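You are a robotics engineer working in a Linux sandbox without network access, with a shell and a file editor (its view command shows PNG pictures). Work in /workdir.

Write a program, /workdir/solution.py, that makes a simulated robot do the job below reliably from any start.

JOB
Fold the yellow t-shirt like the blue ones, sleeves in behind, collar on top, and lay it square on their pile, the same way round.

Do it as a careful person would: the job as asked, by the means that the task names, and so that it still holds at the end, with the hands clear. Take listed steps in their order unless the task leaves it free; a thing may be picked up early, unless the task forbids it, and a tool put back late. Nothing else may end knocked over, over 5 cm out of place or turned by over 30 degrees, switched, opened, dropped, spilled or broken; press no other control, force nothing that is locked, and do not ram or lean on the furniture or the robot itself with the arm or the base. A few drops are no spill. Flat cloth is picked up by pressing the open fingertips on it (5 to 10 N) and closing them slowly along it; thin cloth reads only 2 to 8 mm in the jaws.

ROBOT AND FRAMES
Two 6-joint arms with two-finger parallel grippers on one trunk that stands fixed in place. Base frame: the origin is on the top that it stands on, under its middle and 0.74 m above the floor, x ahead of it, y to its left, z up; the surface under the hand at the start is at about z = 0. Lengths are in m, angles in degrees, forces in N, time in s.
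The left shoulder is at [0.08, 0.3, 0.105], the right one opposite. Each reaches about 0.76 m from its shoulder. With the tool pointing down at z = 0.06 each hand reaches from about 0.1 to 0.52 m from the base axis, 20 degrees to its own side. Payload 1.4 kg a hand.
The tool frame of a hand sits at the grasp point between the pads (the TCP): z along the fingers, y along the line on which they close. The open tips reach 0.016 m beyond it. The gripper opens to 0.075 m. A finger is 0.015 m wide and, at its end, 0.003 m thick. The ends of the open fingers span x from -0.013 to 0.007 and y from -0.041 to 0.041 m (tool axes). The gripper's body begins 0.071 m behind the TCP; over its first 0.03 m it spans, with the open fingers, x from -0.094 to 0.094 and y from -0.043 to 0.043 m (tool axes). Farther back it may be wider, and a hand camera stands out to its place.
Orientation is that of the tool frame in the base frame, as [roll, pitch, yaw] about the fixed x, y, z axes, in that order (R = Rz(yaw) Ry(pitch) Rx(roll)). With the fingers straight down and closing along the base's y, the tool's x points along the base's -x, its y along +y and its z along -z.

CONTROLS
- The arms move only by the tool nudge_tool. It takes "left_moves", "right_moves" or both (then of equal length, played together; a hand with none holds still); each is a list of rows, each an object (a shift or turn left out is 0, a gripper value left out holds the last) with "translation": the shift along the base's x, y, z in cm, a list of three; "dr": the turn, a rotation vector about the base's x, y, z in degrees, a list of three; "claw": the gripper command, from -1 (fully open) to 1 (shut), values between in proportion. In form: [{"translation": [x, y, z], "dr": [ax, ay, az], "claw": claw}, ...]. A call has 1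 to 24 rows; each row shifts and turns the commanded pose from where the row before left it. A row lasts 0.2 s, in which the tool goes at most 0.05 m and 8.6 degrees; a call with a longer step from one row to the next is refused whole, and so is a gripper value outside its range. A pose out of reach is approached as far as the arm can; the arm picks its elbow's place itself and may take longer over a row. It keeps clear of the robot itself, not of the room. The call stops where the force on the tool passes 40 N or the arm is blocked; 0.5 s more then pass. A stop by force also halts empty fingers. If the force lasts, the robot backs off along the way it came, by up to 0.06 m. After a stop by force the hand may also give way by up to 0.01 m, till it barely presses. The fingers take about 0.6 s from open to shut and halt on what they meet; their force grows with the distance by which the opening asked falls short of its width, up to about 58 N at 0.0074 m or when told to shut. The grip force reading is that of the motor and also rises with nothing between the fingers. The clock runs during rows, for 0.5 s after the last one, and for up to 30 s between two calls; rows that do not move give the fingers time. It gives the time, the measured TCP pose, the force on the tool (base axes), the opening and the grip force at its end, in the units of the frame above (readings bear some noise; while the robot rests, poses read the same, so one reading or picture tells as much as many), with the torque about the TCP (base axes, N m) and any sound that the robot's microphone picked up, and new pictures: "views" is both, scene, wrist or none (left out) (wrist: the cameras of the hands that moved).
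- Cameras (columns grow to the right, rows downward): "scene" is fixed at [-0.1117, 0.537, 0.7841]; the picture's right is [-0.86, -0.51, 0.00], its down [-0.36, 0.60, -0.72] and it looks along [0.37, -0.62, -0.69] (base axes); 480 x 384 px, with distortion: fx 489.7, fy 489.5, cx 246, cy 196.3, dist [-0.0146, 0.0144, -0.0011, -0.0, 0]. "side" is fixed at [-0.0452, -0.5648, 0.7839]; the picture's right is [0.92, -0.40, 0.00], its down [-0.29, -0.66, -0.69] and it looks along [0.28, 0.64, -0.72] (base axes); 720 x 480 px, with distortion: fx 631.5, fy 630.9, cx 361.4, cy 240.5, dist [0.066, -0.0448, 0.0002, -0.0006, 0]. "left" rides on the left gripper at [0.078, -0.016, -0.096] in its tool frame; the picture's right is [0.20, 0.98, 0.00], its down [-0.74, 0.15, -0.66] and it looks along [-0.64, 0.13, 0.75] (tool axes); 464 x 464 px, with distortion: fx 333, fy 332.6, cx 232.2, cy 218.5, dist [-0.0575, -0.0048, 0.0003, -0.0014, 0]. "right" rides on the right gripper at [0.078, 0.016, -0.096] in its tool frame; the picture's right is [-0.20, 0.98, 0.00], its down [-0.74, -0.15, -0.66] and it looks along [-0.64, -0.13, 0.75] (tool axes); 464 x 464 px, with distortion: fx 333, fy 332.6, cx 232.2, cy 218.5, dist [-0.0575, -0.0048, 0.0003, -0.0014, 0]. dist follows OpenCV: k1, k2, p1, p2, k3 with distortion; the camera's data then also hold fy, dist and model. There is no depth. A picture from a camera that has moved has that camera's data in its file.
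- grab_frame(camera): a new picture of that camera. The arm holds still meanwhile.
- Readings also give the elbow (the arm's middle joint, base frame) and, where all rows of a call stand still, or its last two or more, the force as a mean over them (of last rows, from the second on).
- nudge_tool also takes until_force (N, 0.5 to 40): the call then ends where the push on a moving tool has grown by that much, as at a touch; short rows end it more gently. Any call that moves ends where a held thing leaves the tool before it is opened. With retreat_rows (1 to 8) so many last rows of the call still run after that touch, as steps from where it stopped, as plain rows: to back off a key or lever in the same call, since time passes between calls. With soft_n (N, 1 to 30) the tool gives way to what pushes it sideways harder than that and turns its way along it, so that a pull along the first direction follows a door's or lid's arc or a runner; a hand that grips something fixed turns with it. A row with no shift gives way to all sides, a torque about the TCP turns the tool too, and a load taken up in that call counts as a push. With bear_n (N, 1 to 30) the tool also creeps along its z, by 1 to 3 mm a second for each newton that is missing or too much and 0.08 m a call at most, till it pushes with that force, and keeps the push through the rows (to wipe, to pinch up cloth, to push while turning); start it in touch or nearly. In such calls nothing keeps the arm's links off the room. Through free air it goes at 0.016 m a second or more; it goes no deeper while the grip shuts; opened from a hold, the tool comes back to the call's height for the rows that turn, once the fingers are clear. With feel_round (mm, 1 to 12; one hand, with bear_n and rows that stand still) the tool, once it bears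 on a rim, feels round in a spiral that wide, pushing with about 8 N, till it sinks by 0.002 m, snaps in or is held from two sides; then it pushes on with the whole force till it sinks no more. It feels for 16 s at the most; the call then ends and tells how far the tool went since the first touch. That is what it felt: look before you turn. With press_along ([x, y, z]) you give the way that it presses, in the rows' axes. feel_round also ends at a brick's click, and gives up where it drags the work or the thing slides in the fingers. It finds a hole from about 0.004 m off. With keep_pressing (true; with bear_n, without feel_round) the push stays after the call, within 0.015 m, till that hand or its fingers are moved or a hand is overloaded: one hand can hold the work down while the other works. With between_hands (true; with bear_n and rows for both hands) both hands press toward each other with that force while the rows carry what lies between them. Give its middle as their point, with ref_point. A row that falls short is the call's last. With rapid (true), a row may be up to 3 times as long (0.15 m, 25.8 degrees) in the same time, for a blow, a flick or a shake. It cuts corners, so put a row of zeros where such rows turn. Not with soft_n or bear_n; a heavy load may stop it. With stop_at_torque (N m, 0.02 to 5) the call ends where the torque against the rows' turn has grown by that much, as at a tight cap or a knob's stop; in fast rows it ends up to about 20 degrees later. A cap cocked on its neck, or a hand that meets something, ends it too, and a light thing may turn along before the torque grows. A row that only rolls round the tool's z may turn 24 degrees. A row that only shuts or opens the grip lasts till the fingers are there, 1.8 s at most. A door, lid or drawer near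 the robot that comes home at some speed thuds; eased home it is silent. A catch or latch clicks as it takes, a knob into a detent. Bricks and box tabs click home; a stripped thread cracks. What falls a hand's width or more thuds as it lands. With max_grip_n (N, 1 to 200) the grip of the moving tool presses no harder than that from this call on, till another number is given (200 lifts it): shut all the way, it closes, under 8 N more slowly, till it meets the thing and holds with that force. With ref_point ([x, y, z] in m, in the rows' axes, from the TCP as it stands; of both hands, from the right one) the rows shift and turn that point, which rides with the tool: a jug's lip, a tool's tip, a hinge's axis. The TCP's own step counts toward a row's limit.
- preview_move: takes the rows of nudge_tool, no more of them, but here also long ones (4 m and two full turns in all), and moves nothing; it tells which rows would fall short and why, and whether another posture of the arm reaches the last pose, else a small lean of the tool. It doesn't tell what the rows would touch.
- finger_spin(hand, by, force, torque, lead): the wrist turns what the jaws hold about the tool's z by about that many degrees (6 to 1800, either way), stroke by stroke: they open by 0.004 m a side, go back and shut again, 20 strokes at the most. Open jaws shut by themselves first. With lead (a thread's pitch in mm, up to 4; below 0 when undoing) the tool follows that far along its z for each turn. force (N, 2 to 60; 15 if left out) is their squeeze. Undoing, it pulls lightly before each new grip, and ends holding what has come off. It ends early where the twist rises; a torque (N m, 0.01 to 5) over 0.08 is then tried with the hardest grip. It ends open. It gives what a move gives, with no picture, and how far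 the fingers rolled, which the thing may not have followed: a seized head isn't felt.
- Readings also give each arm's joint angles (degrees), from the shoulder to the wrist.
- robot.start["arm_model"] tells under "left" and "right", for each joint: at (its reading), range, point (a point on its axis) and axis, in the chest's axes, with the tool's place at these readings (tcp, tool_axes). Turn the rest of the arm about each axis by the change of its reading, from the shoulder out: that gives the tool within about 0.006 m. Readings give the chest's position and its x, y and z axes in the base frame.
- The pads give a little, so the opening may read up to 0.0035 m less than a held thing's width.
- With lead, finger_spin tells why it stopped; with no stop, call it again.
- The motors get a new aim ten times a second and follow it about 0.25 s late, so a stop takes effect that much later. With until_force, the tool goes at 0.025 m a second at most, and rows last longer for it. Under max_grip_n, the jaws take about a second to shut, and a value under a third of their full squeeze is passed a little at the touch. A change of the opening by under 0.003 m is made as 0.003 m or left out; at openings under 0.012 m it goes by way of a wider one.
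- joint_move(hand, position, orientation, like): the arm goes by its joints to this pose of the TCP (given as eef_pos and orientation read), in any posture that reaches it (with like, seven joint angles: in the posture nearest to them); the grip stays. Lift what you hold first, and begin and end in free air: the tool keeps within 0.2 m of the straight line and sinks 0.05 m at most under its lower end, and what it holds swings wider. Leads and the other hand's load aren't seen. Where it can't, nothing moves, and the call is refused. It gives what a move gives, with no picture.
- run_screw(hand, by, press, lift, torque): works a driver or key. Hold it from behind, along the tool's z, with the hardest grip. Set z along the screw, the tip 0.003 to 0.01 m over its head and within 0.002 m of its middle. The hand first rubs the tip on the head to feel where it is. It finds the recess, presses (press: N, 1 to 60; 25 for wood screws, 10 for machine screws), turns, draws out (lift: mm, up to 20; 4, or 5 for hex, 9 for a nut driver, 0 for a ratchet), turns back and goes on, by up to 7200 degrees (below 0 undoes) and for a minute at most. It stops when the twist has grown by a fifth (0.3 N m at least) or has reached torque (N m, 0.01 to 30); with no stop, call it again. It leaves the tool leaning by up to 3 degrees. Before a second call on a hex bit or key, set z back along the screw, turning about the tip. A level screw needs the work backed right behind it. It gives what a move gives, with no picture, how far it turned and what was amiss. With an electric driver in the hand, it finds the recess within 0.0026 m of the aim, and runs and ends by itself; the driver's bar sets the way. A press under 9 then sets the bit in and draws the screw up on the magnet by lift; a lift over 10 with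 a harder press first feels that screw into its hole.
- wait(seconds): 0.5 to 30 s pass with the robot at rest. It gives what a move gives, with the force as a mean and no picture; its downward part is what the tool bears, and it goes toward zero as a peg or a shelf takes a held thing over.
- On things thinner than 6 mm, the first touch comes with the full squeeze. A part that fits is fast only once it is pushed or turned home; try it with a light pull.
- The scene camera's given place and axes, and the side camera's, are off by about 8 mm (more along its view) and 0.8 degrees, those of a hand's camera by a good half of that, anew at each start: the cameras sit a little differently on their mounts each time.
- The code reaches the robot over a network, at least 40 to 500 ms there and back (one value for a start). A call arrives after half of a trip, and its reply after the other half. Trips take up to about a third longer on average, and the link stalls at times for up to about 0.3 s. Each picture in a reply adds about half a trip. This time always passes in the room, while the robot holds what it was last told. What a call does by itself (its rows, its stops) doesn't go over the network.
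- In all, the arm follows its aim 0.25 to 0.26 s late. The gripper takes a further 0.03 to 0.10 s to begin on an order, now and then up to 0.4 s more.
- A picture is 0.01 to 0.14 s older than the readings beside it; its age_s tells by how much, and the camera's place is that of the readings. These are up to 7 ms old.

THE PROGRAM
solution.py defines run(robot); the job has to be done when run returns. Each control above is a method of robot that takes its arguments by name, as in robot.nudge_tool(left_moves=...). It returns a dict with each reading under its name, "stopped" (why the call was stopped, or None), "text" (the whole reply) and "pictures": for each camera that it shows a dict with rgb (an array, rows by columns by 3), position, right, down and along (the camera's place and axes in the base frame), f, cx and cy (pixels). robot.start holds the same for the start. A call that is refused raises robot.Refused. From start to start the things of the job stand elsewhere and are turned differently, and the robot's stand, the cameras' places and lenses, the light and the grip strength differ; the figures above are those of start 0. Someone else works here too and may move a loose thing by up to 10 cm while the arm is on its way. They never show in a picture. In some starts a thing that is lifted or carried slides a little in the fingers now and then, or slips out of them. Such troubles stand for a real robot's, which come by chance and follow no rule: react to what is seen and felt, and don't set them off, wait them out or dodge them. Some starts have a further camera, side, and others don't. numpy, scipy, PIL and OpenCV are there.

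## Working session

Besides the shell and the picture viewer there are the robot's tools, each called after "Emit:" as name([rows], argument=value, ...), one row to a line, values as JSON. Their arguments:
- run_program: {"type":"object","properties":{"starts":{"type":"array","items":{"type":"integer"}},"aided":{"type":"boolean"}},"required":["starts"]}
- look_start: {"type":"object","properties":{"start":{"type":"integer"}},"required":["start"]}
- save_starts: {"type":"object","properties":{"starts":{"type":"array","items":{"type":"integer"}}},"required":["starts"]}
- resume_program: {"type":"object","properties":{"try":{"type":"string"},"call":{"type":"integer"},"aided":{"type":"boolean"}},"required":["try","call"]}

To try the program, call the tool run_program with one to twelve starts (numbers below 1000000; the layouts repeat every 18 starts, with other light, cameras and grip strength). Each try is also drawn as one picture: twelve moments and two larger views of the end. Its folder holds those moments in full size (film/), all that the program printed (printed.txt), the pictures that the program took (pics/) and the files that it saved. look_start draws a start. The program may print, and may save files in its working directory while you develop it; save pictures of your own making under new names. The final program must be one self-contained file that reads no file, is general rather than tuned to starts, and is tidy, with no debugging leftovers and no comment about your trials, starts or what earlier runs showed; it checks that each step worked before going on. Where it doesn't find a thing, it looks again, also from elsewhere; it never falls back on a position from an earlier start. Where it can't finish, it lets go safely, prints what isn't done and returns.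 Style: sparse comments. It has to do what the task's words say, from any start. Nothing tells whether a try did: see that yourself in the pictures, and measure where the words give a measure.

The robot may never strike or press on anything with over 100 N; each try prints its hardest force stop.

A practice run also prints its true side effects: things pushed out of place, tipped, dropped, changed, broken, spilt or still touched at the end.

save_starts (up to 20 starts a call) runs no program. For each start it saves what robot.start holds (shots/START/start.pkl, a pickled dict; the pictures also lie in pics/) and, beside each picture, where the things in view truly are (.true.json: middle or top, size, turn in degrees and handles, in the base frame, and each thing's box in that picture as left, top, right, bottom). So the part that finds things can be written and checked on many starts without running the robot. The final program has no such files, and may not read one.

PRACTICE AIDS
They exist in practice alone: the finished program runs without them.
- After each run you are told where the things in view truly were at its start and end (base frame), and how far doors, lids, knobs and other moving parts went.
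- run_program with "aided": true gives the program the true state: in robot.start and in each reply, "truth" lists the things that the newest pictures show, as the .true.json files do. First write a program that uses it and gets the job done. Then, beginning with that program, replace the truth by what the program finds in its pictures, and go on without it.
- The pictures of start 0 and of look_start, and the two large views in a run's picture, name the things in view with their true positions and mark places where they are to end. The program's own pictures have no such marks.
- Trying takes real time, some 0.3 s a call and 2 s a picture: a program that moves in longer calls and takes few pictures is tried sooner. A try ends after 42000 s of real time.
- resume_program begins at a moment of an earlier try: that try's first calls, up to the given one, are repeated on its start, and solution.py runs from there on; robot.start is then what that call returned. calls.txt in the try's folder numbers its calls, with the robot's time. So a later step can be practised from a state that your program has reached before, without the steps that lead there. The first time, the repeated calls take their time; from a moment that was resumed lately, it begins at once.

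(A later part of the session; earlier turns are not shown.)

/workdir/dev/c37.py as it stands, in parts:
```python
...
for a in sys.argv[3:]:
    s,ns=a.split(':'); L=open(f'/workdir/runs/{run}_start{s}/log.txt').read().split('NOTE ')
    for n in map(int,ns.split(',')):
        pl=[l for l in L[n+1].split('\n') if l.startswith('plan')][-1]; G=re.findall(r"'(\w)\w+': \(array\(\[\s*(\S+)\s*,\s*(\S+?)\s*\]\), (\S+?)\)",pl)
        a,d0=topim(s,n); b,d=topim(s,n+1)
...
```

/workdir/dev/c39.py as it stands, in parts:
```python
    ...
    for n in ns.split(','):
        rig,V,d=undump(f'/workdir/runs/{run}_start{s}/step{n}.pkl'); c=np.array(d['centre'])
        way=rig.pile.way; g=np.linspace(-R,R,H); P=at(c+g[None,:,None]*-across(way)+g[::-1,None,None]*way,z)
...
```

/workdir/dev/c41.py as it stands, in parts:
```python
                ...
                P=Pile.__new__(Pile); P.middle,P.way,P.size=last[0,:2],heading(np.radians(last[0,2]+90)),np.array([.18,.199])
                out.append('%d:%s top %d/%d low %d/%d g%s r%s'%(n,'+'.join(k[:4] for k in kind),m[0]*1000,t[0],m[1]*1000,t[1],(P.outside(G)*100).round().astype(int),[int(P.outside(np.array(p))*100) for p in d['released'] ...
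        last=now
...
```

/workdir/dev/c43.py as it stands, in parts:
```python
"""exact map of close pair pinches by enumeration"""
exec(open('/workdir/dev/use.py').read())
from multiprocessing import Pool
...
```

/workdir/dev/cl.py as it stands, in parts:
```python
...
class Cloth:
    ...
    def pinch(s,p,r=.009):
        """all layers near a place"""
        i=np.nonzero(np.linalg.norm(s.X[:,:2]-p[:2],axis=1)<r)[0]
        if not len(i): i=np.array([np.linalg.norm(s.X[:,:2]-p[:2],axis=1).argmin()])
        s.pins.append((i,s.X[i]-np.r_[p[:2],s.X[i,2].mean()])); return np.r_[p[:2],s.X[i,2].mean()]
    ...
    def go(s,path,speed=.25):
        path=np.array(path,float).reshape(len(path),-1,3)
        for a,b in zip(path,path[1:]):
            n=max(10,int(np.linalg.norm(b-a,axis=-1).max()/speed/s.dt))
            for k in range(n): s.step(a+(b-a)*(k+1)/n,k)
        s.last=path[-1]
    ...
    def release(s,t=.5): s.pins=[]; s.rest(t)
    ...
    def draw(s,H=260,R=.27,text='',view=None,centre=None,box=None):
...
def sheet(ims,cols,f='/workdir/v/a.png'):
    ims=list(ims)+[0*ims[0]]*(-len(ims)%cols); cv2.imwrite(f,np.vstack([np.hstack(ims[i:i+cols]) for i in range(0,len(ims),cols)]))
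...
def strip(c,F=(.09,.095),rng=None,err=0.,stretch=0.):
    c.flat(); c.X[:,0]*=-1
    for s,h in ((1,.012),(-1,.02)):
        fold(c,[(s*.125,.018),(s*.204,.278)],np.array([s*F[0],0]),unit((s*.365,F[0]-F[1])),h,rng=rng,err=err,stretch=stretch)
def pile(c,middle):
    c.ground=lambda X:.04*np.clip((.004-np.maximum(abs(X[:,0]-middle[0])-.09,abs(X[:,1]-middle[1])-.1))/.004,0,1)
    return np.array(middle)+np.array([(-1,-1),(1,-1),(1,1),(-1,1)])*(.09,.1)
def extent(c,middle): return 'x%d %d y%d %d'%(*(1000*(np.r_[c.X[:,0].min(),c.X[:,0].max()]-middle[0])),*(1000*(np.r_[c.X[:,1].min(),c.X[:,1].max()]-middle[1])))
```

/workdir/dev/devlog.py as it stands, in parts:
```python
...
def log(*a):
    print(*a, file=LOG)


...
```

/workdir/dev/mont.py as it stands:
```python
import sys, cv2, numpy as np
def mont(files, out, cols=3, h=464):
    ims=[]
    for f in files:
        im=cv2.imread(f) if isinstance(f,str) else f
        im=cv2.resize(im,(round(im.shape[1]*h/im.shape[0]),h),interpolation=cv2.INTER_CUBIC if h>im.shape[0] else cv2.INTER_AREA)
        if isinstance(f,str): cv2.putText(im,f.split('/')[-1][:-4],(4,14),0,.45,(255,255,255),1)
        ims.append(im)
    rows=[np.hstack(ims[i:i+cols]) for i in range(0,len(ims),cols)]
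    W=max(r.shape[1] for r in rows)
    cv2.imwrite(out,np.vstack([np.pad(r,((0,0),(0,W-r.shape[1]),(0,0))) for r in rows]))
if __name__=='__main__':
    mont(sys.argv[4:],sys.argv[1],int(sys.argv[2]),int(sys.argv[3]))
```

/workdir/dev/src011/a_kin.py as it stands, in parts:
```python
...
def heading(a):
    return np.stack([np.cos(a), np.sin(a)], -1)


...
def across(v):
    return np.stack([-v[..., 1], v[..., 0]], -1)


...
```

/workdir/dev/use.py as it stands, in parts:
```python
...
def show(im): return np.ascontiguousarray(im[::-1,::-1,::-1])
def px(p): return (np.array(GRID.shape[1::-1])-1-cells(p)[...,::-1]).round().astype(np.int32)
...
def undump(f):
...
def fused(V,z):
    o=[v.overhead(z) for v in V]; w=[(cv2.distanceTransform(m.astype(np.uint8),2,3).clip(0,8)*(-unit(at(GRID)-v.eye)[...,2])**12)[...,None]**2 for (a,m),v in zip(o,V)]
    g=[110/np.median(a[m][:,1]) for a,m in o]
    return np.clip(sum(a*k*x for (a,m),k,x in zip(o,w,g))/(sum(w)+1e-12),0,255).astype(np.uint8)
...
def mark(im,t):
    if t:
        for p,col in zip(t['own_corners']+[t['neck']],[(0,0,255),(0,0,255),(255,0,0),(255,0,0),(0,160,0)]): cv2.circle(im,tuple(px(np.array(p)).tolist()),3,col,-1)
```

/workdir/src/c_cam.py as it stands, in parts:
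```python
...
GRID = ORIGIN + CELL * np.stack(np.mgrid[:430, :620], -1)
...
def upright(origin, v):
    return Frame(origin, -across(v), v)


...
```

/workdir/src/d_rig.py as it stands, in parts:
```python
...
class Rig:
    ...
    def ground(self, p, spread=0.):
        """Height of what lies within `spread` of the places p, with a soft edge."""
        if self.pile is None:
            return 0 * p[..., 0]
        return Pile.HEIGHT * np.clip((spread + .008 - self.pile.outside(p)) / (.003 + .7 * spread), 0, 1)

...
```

View /workdir/v/a.png

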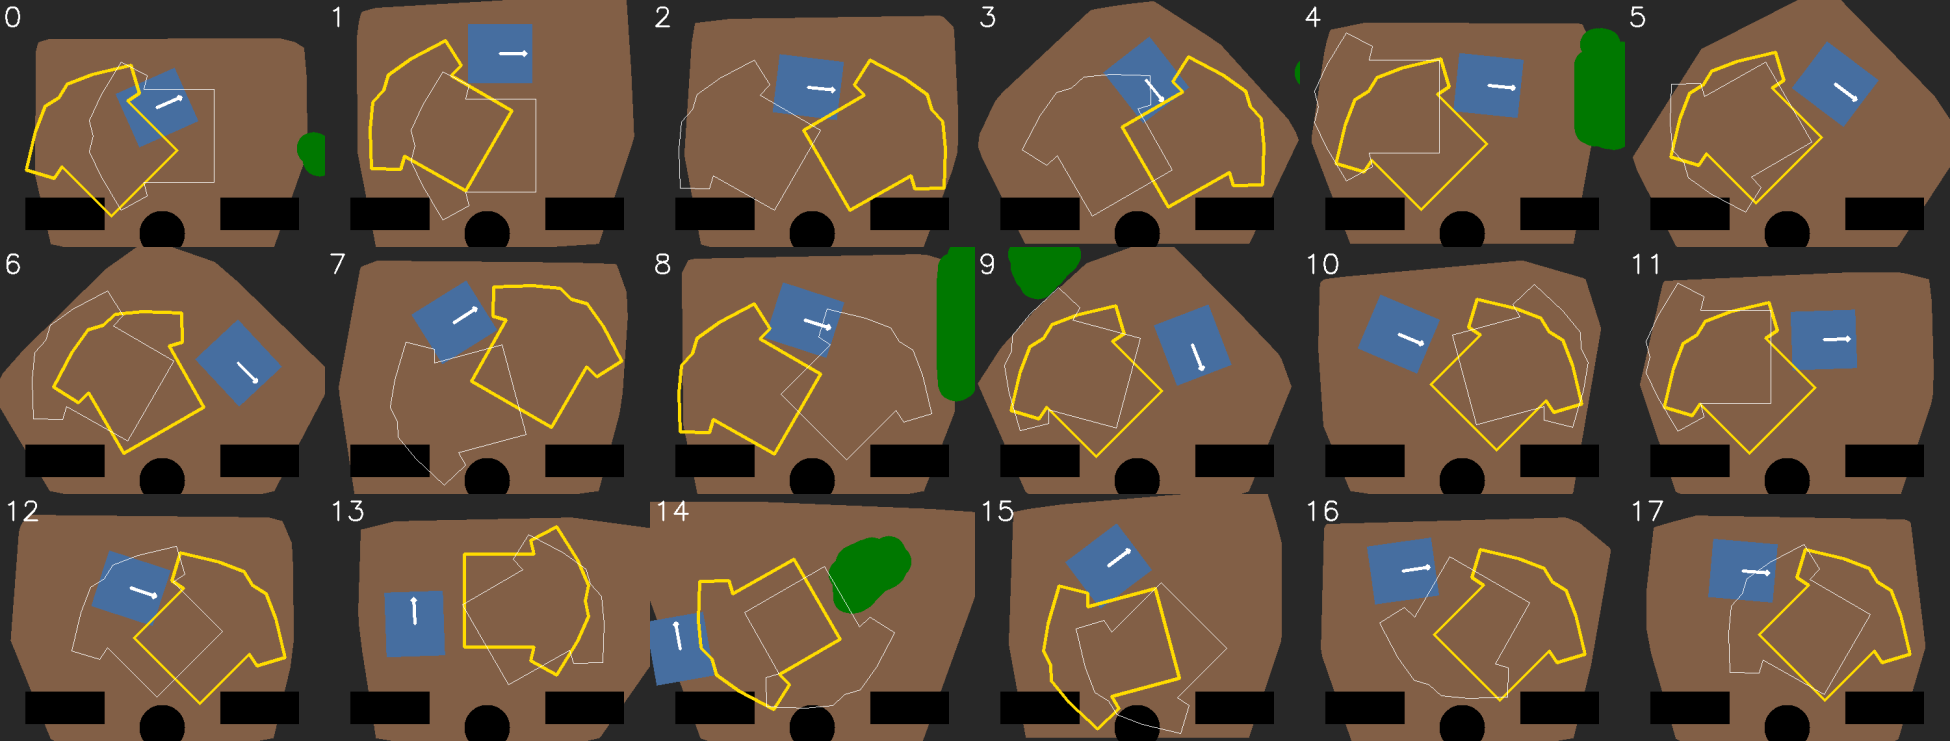

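```bash
cd /workdir; cat > dev/c46.py <<'E'
"""before / after pairs in the packet's own way; after at height z with true pile"""
exec(open('/workdir/dev/use.py').read())
import re
run=sys.argv[1]; H=int(sys.argv[2]); ims=[]; R=float(os.environ.get('R',.16))
def cut(im,o,v):
    u=-across(v); M=cv2.getAffineTransform(np.float32([px(o),px(o+R*u),px(o+R*v)]),np.float32([(H/2,H/2),(H,H/2),(H/2,0)]))
    return cv2.warpAffine(im,M,(H,H),flags=cv2.INTER_CUBIC),lambda p:tuple((np.array([(p[:2]-o)@u,-(p[:2]-o)@v])/R*H/2+H/2).round().astype(int).tolist())
for a in sys.argv[3:]:
    s,ns=a.split(':'); L=open(f'/workdir/runs/{run}_start{s}/log.txt').read().split('NOTE ')
    for n in map(int,ns.split(',')):
        pl=[l for l in L[n].split('\n') if l.startswith('plan')][-1]; G=re.findall(r"'(\w)\w+': \(array\(\[\s*(\S+)\s*,\s*(\S+?)\s*\]\), (\S+?)\)",pl)
        rig,V,d=undump(f'/workdir/runs/{run}_start{s}/step{n-1}.pkl'); v=heading(np.radians(float(G[0][3])))
        im,f=cut(show(fused(V,rig.ground(GRID)+.018)),d['centre'],v)
        for h,x,y,t in G: cv2.circle(im,f(np.array([float(x),float(y)])),4,(0,0,255) if h=='l' else (255,0,0),-1)
        cv2.putText(im,'%s.%d'%(s,n-1),(3,14),0,.5,(255,255,255),1); ims.append(im); est=rig.pile
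        rig,V,d=undump(f'/workdir/runs/{run}_start{s}/step{n}.pkl'); B=sorted([x for x in d['all'] or [] if 'blue' in x['name']],key=lambda x:-x['centre'][2])
        P=upright(np.array(B[0]['centre'][:2]),heading(np.radians(B[0]['yaw']+90))) if B else upright(est.middle,est.way)
        im,f=cut(show(fused(V,.058)),P.origin,P.v); C=np.array([(-1,-1),(1,-1),(1,1),(-1,1)])*(.09,.0995)
        if B: cv2.polylines(im,[np.array([f(P(c)) for c in C])],True,(255,255,255),1)
        cv2.polylines(im,[np.array([f(upright(est.middle,est.way)(c)) for c in C])],True,(255,255,0),1)
        for p,col in zip(d['released'],[(0,0,255),(255,0,0)]): cv2.circle(im,f(np.array(p)),4,col,-1)
        t=d['truth']
        if t:
            for p in t['corners']: cv2.circle(im,f(np.array(p)),3,(255,255,255),-1)
            for p in t['own_corners']: cv2.circle(im,f(np.array(p)),3,(255,0,255),1)
            cv2.circle(im,f(np.array(t['neck'])),4,(0,200,0),-1); cv2.putText(im,'top %.3f neck z %.3f'%(t['top_z'],t['neck'][2]),(3,H-5),0,.45,(255,255,255),1)
        ims.append(im)
mont(ims,'/workdir/v/a.png',int(os.environ.get('C',6)),H)
E
python dev/c46.py 016 320 202:11 208:7 193:11,12 188:11 182:12 205:11 215:12
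```

```text
(no output)
```

View /workdir/v/a.png

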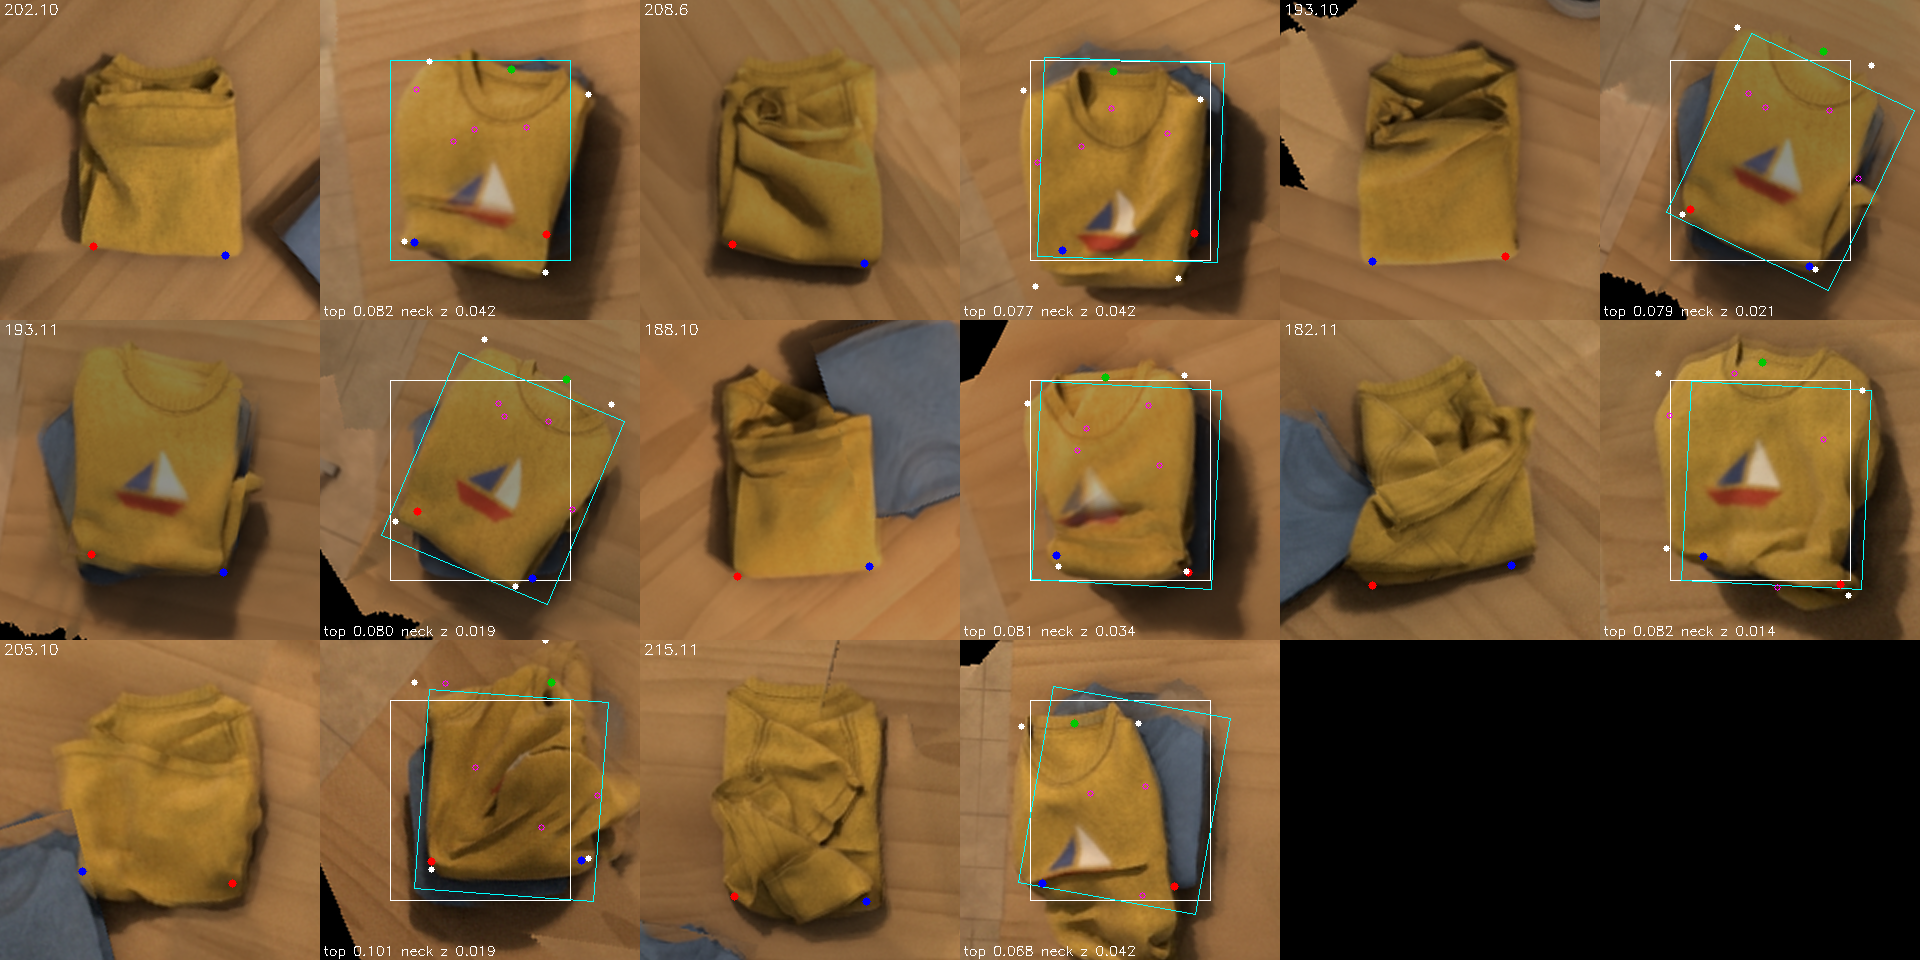

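```bash
cd /workdir/dev; cat > s5.py <<'E'
from cl import *
from multiprocessing import Pool
def job(a):
    cc,mu,seed=a; rng=np.random.default_rng(seed); c=Cloth(c=cc,mu=mu,mus=.4,thick=.006,h=.01); kw=dict(H=200,R=.17)
    strip(c,F=(.085,.094),rng=rng,err=.004,stretch=.01); ims=[c.draw(text='c%g mu%g'%(cc,mu),H=200,R=.21)]; X0=c.X.copy(); w=.066
    two=lambda y,z,w=w+.003:[(w,y,z),(-w,y,z)]
    def arc(y0,y1,hh): return [two(y0+(y1-y0)*t,.025+hh*np.sin(np.pi*t)) for t in np.linspace(0,1,9)[1:]]
    for name,y0,y1,hh in (('hem',.022,.335,.12),('col',.348,.02,.13),('col',.348,.02,.07),('col',.348,.02,.17)):
        c.ground=lambda X:0.; c.X=X0.copy(); c.V*=0; P=[c.pinch(np.array((s*w,y0))) for s in (1,-1)]
        c.go([P]+arc(y0,y1,hh),.15); c.release(.3)
        if name=='col': c.X[:,:2]*=-1
        ims.append(c.draw(text='%s %g L%d w%d'%(name,hh,1000*np.ptp(c.X[:,1]),1000*np.ptp(c.X[:,0])),**kw))
        e=np.percentile(c.X[:,1],1); L=c.X[:,1].max()-e; P=[c.pinch(np.array((s*w,e+.018))) for s in (1,-1)]; hang=L-.02; m=(0,.7); high=.04+hang+.035; sg=1 if name=='hem' else -1; end=.7+sg*(L/2-.02)
        c.go([P]+[two(e+.02+.8*hang*t**1.3,.02+(high-.02)*t) for t in (.25,.5,.75,1)]+[two(end-sg*(hang+.04),high)],.15); box=pile(c,m)
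        c.go([two(end-sg*(hang+.04),high),two(end-sg*.05,.085),two(end,.065)],.15); c.release(); ims.append(c.draw(text=extent(c,m),box=box,centre=m,**kw))
    return ims
if __name__=='__main__':
    sheet(sum(Pool(2).map(job,[(cc,mu,int(cc*1000+mu*10)) for cc in (.008,.011,.014) for mu in (.6,1.)]),[]),9)
E
time python s5.py
```

```text
real	2m3.217s
user	4m3.053s
sys	0m0.057s
```

```bash
cd /workdir; wc -l src/*.py dev/x5.py dev/devlog.py
```

```text
  136 src/a_kin.py
  227 src/b_plan.py
  301 src/c_cam.py
  265 src/d_rig.py
  201 src/e_shirt.py
  446 src/f_job.py
   50 dev/x5.py
   43 dev/devlog.py
 1669 total
```

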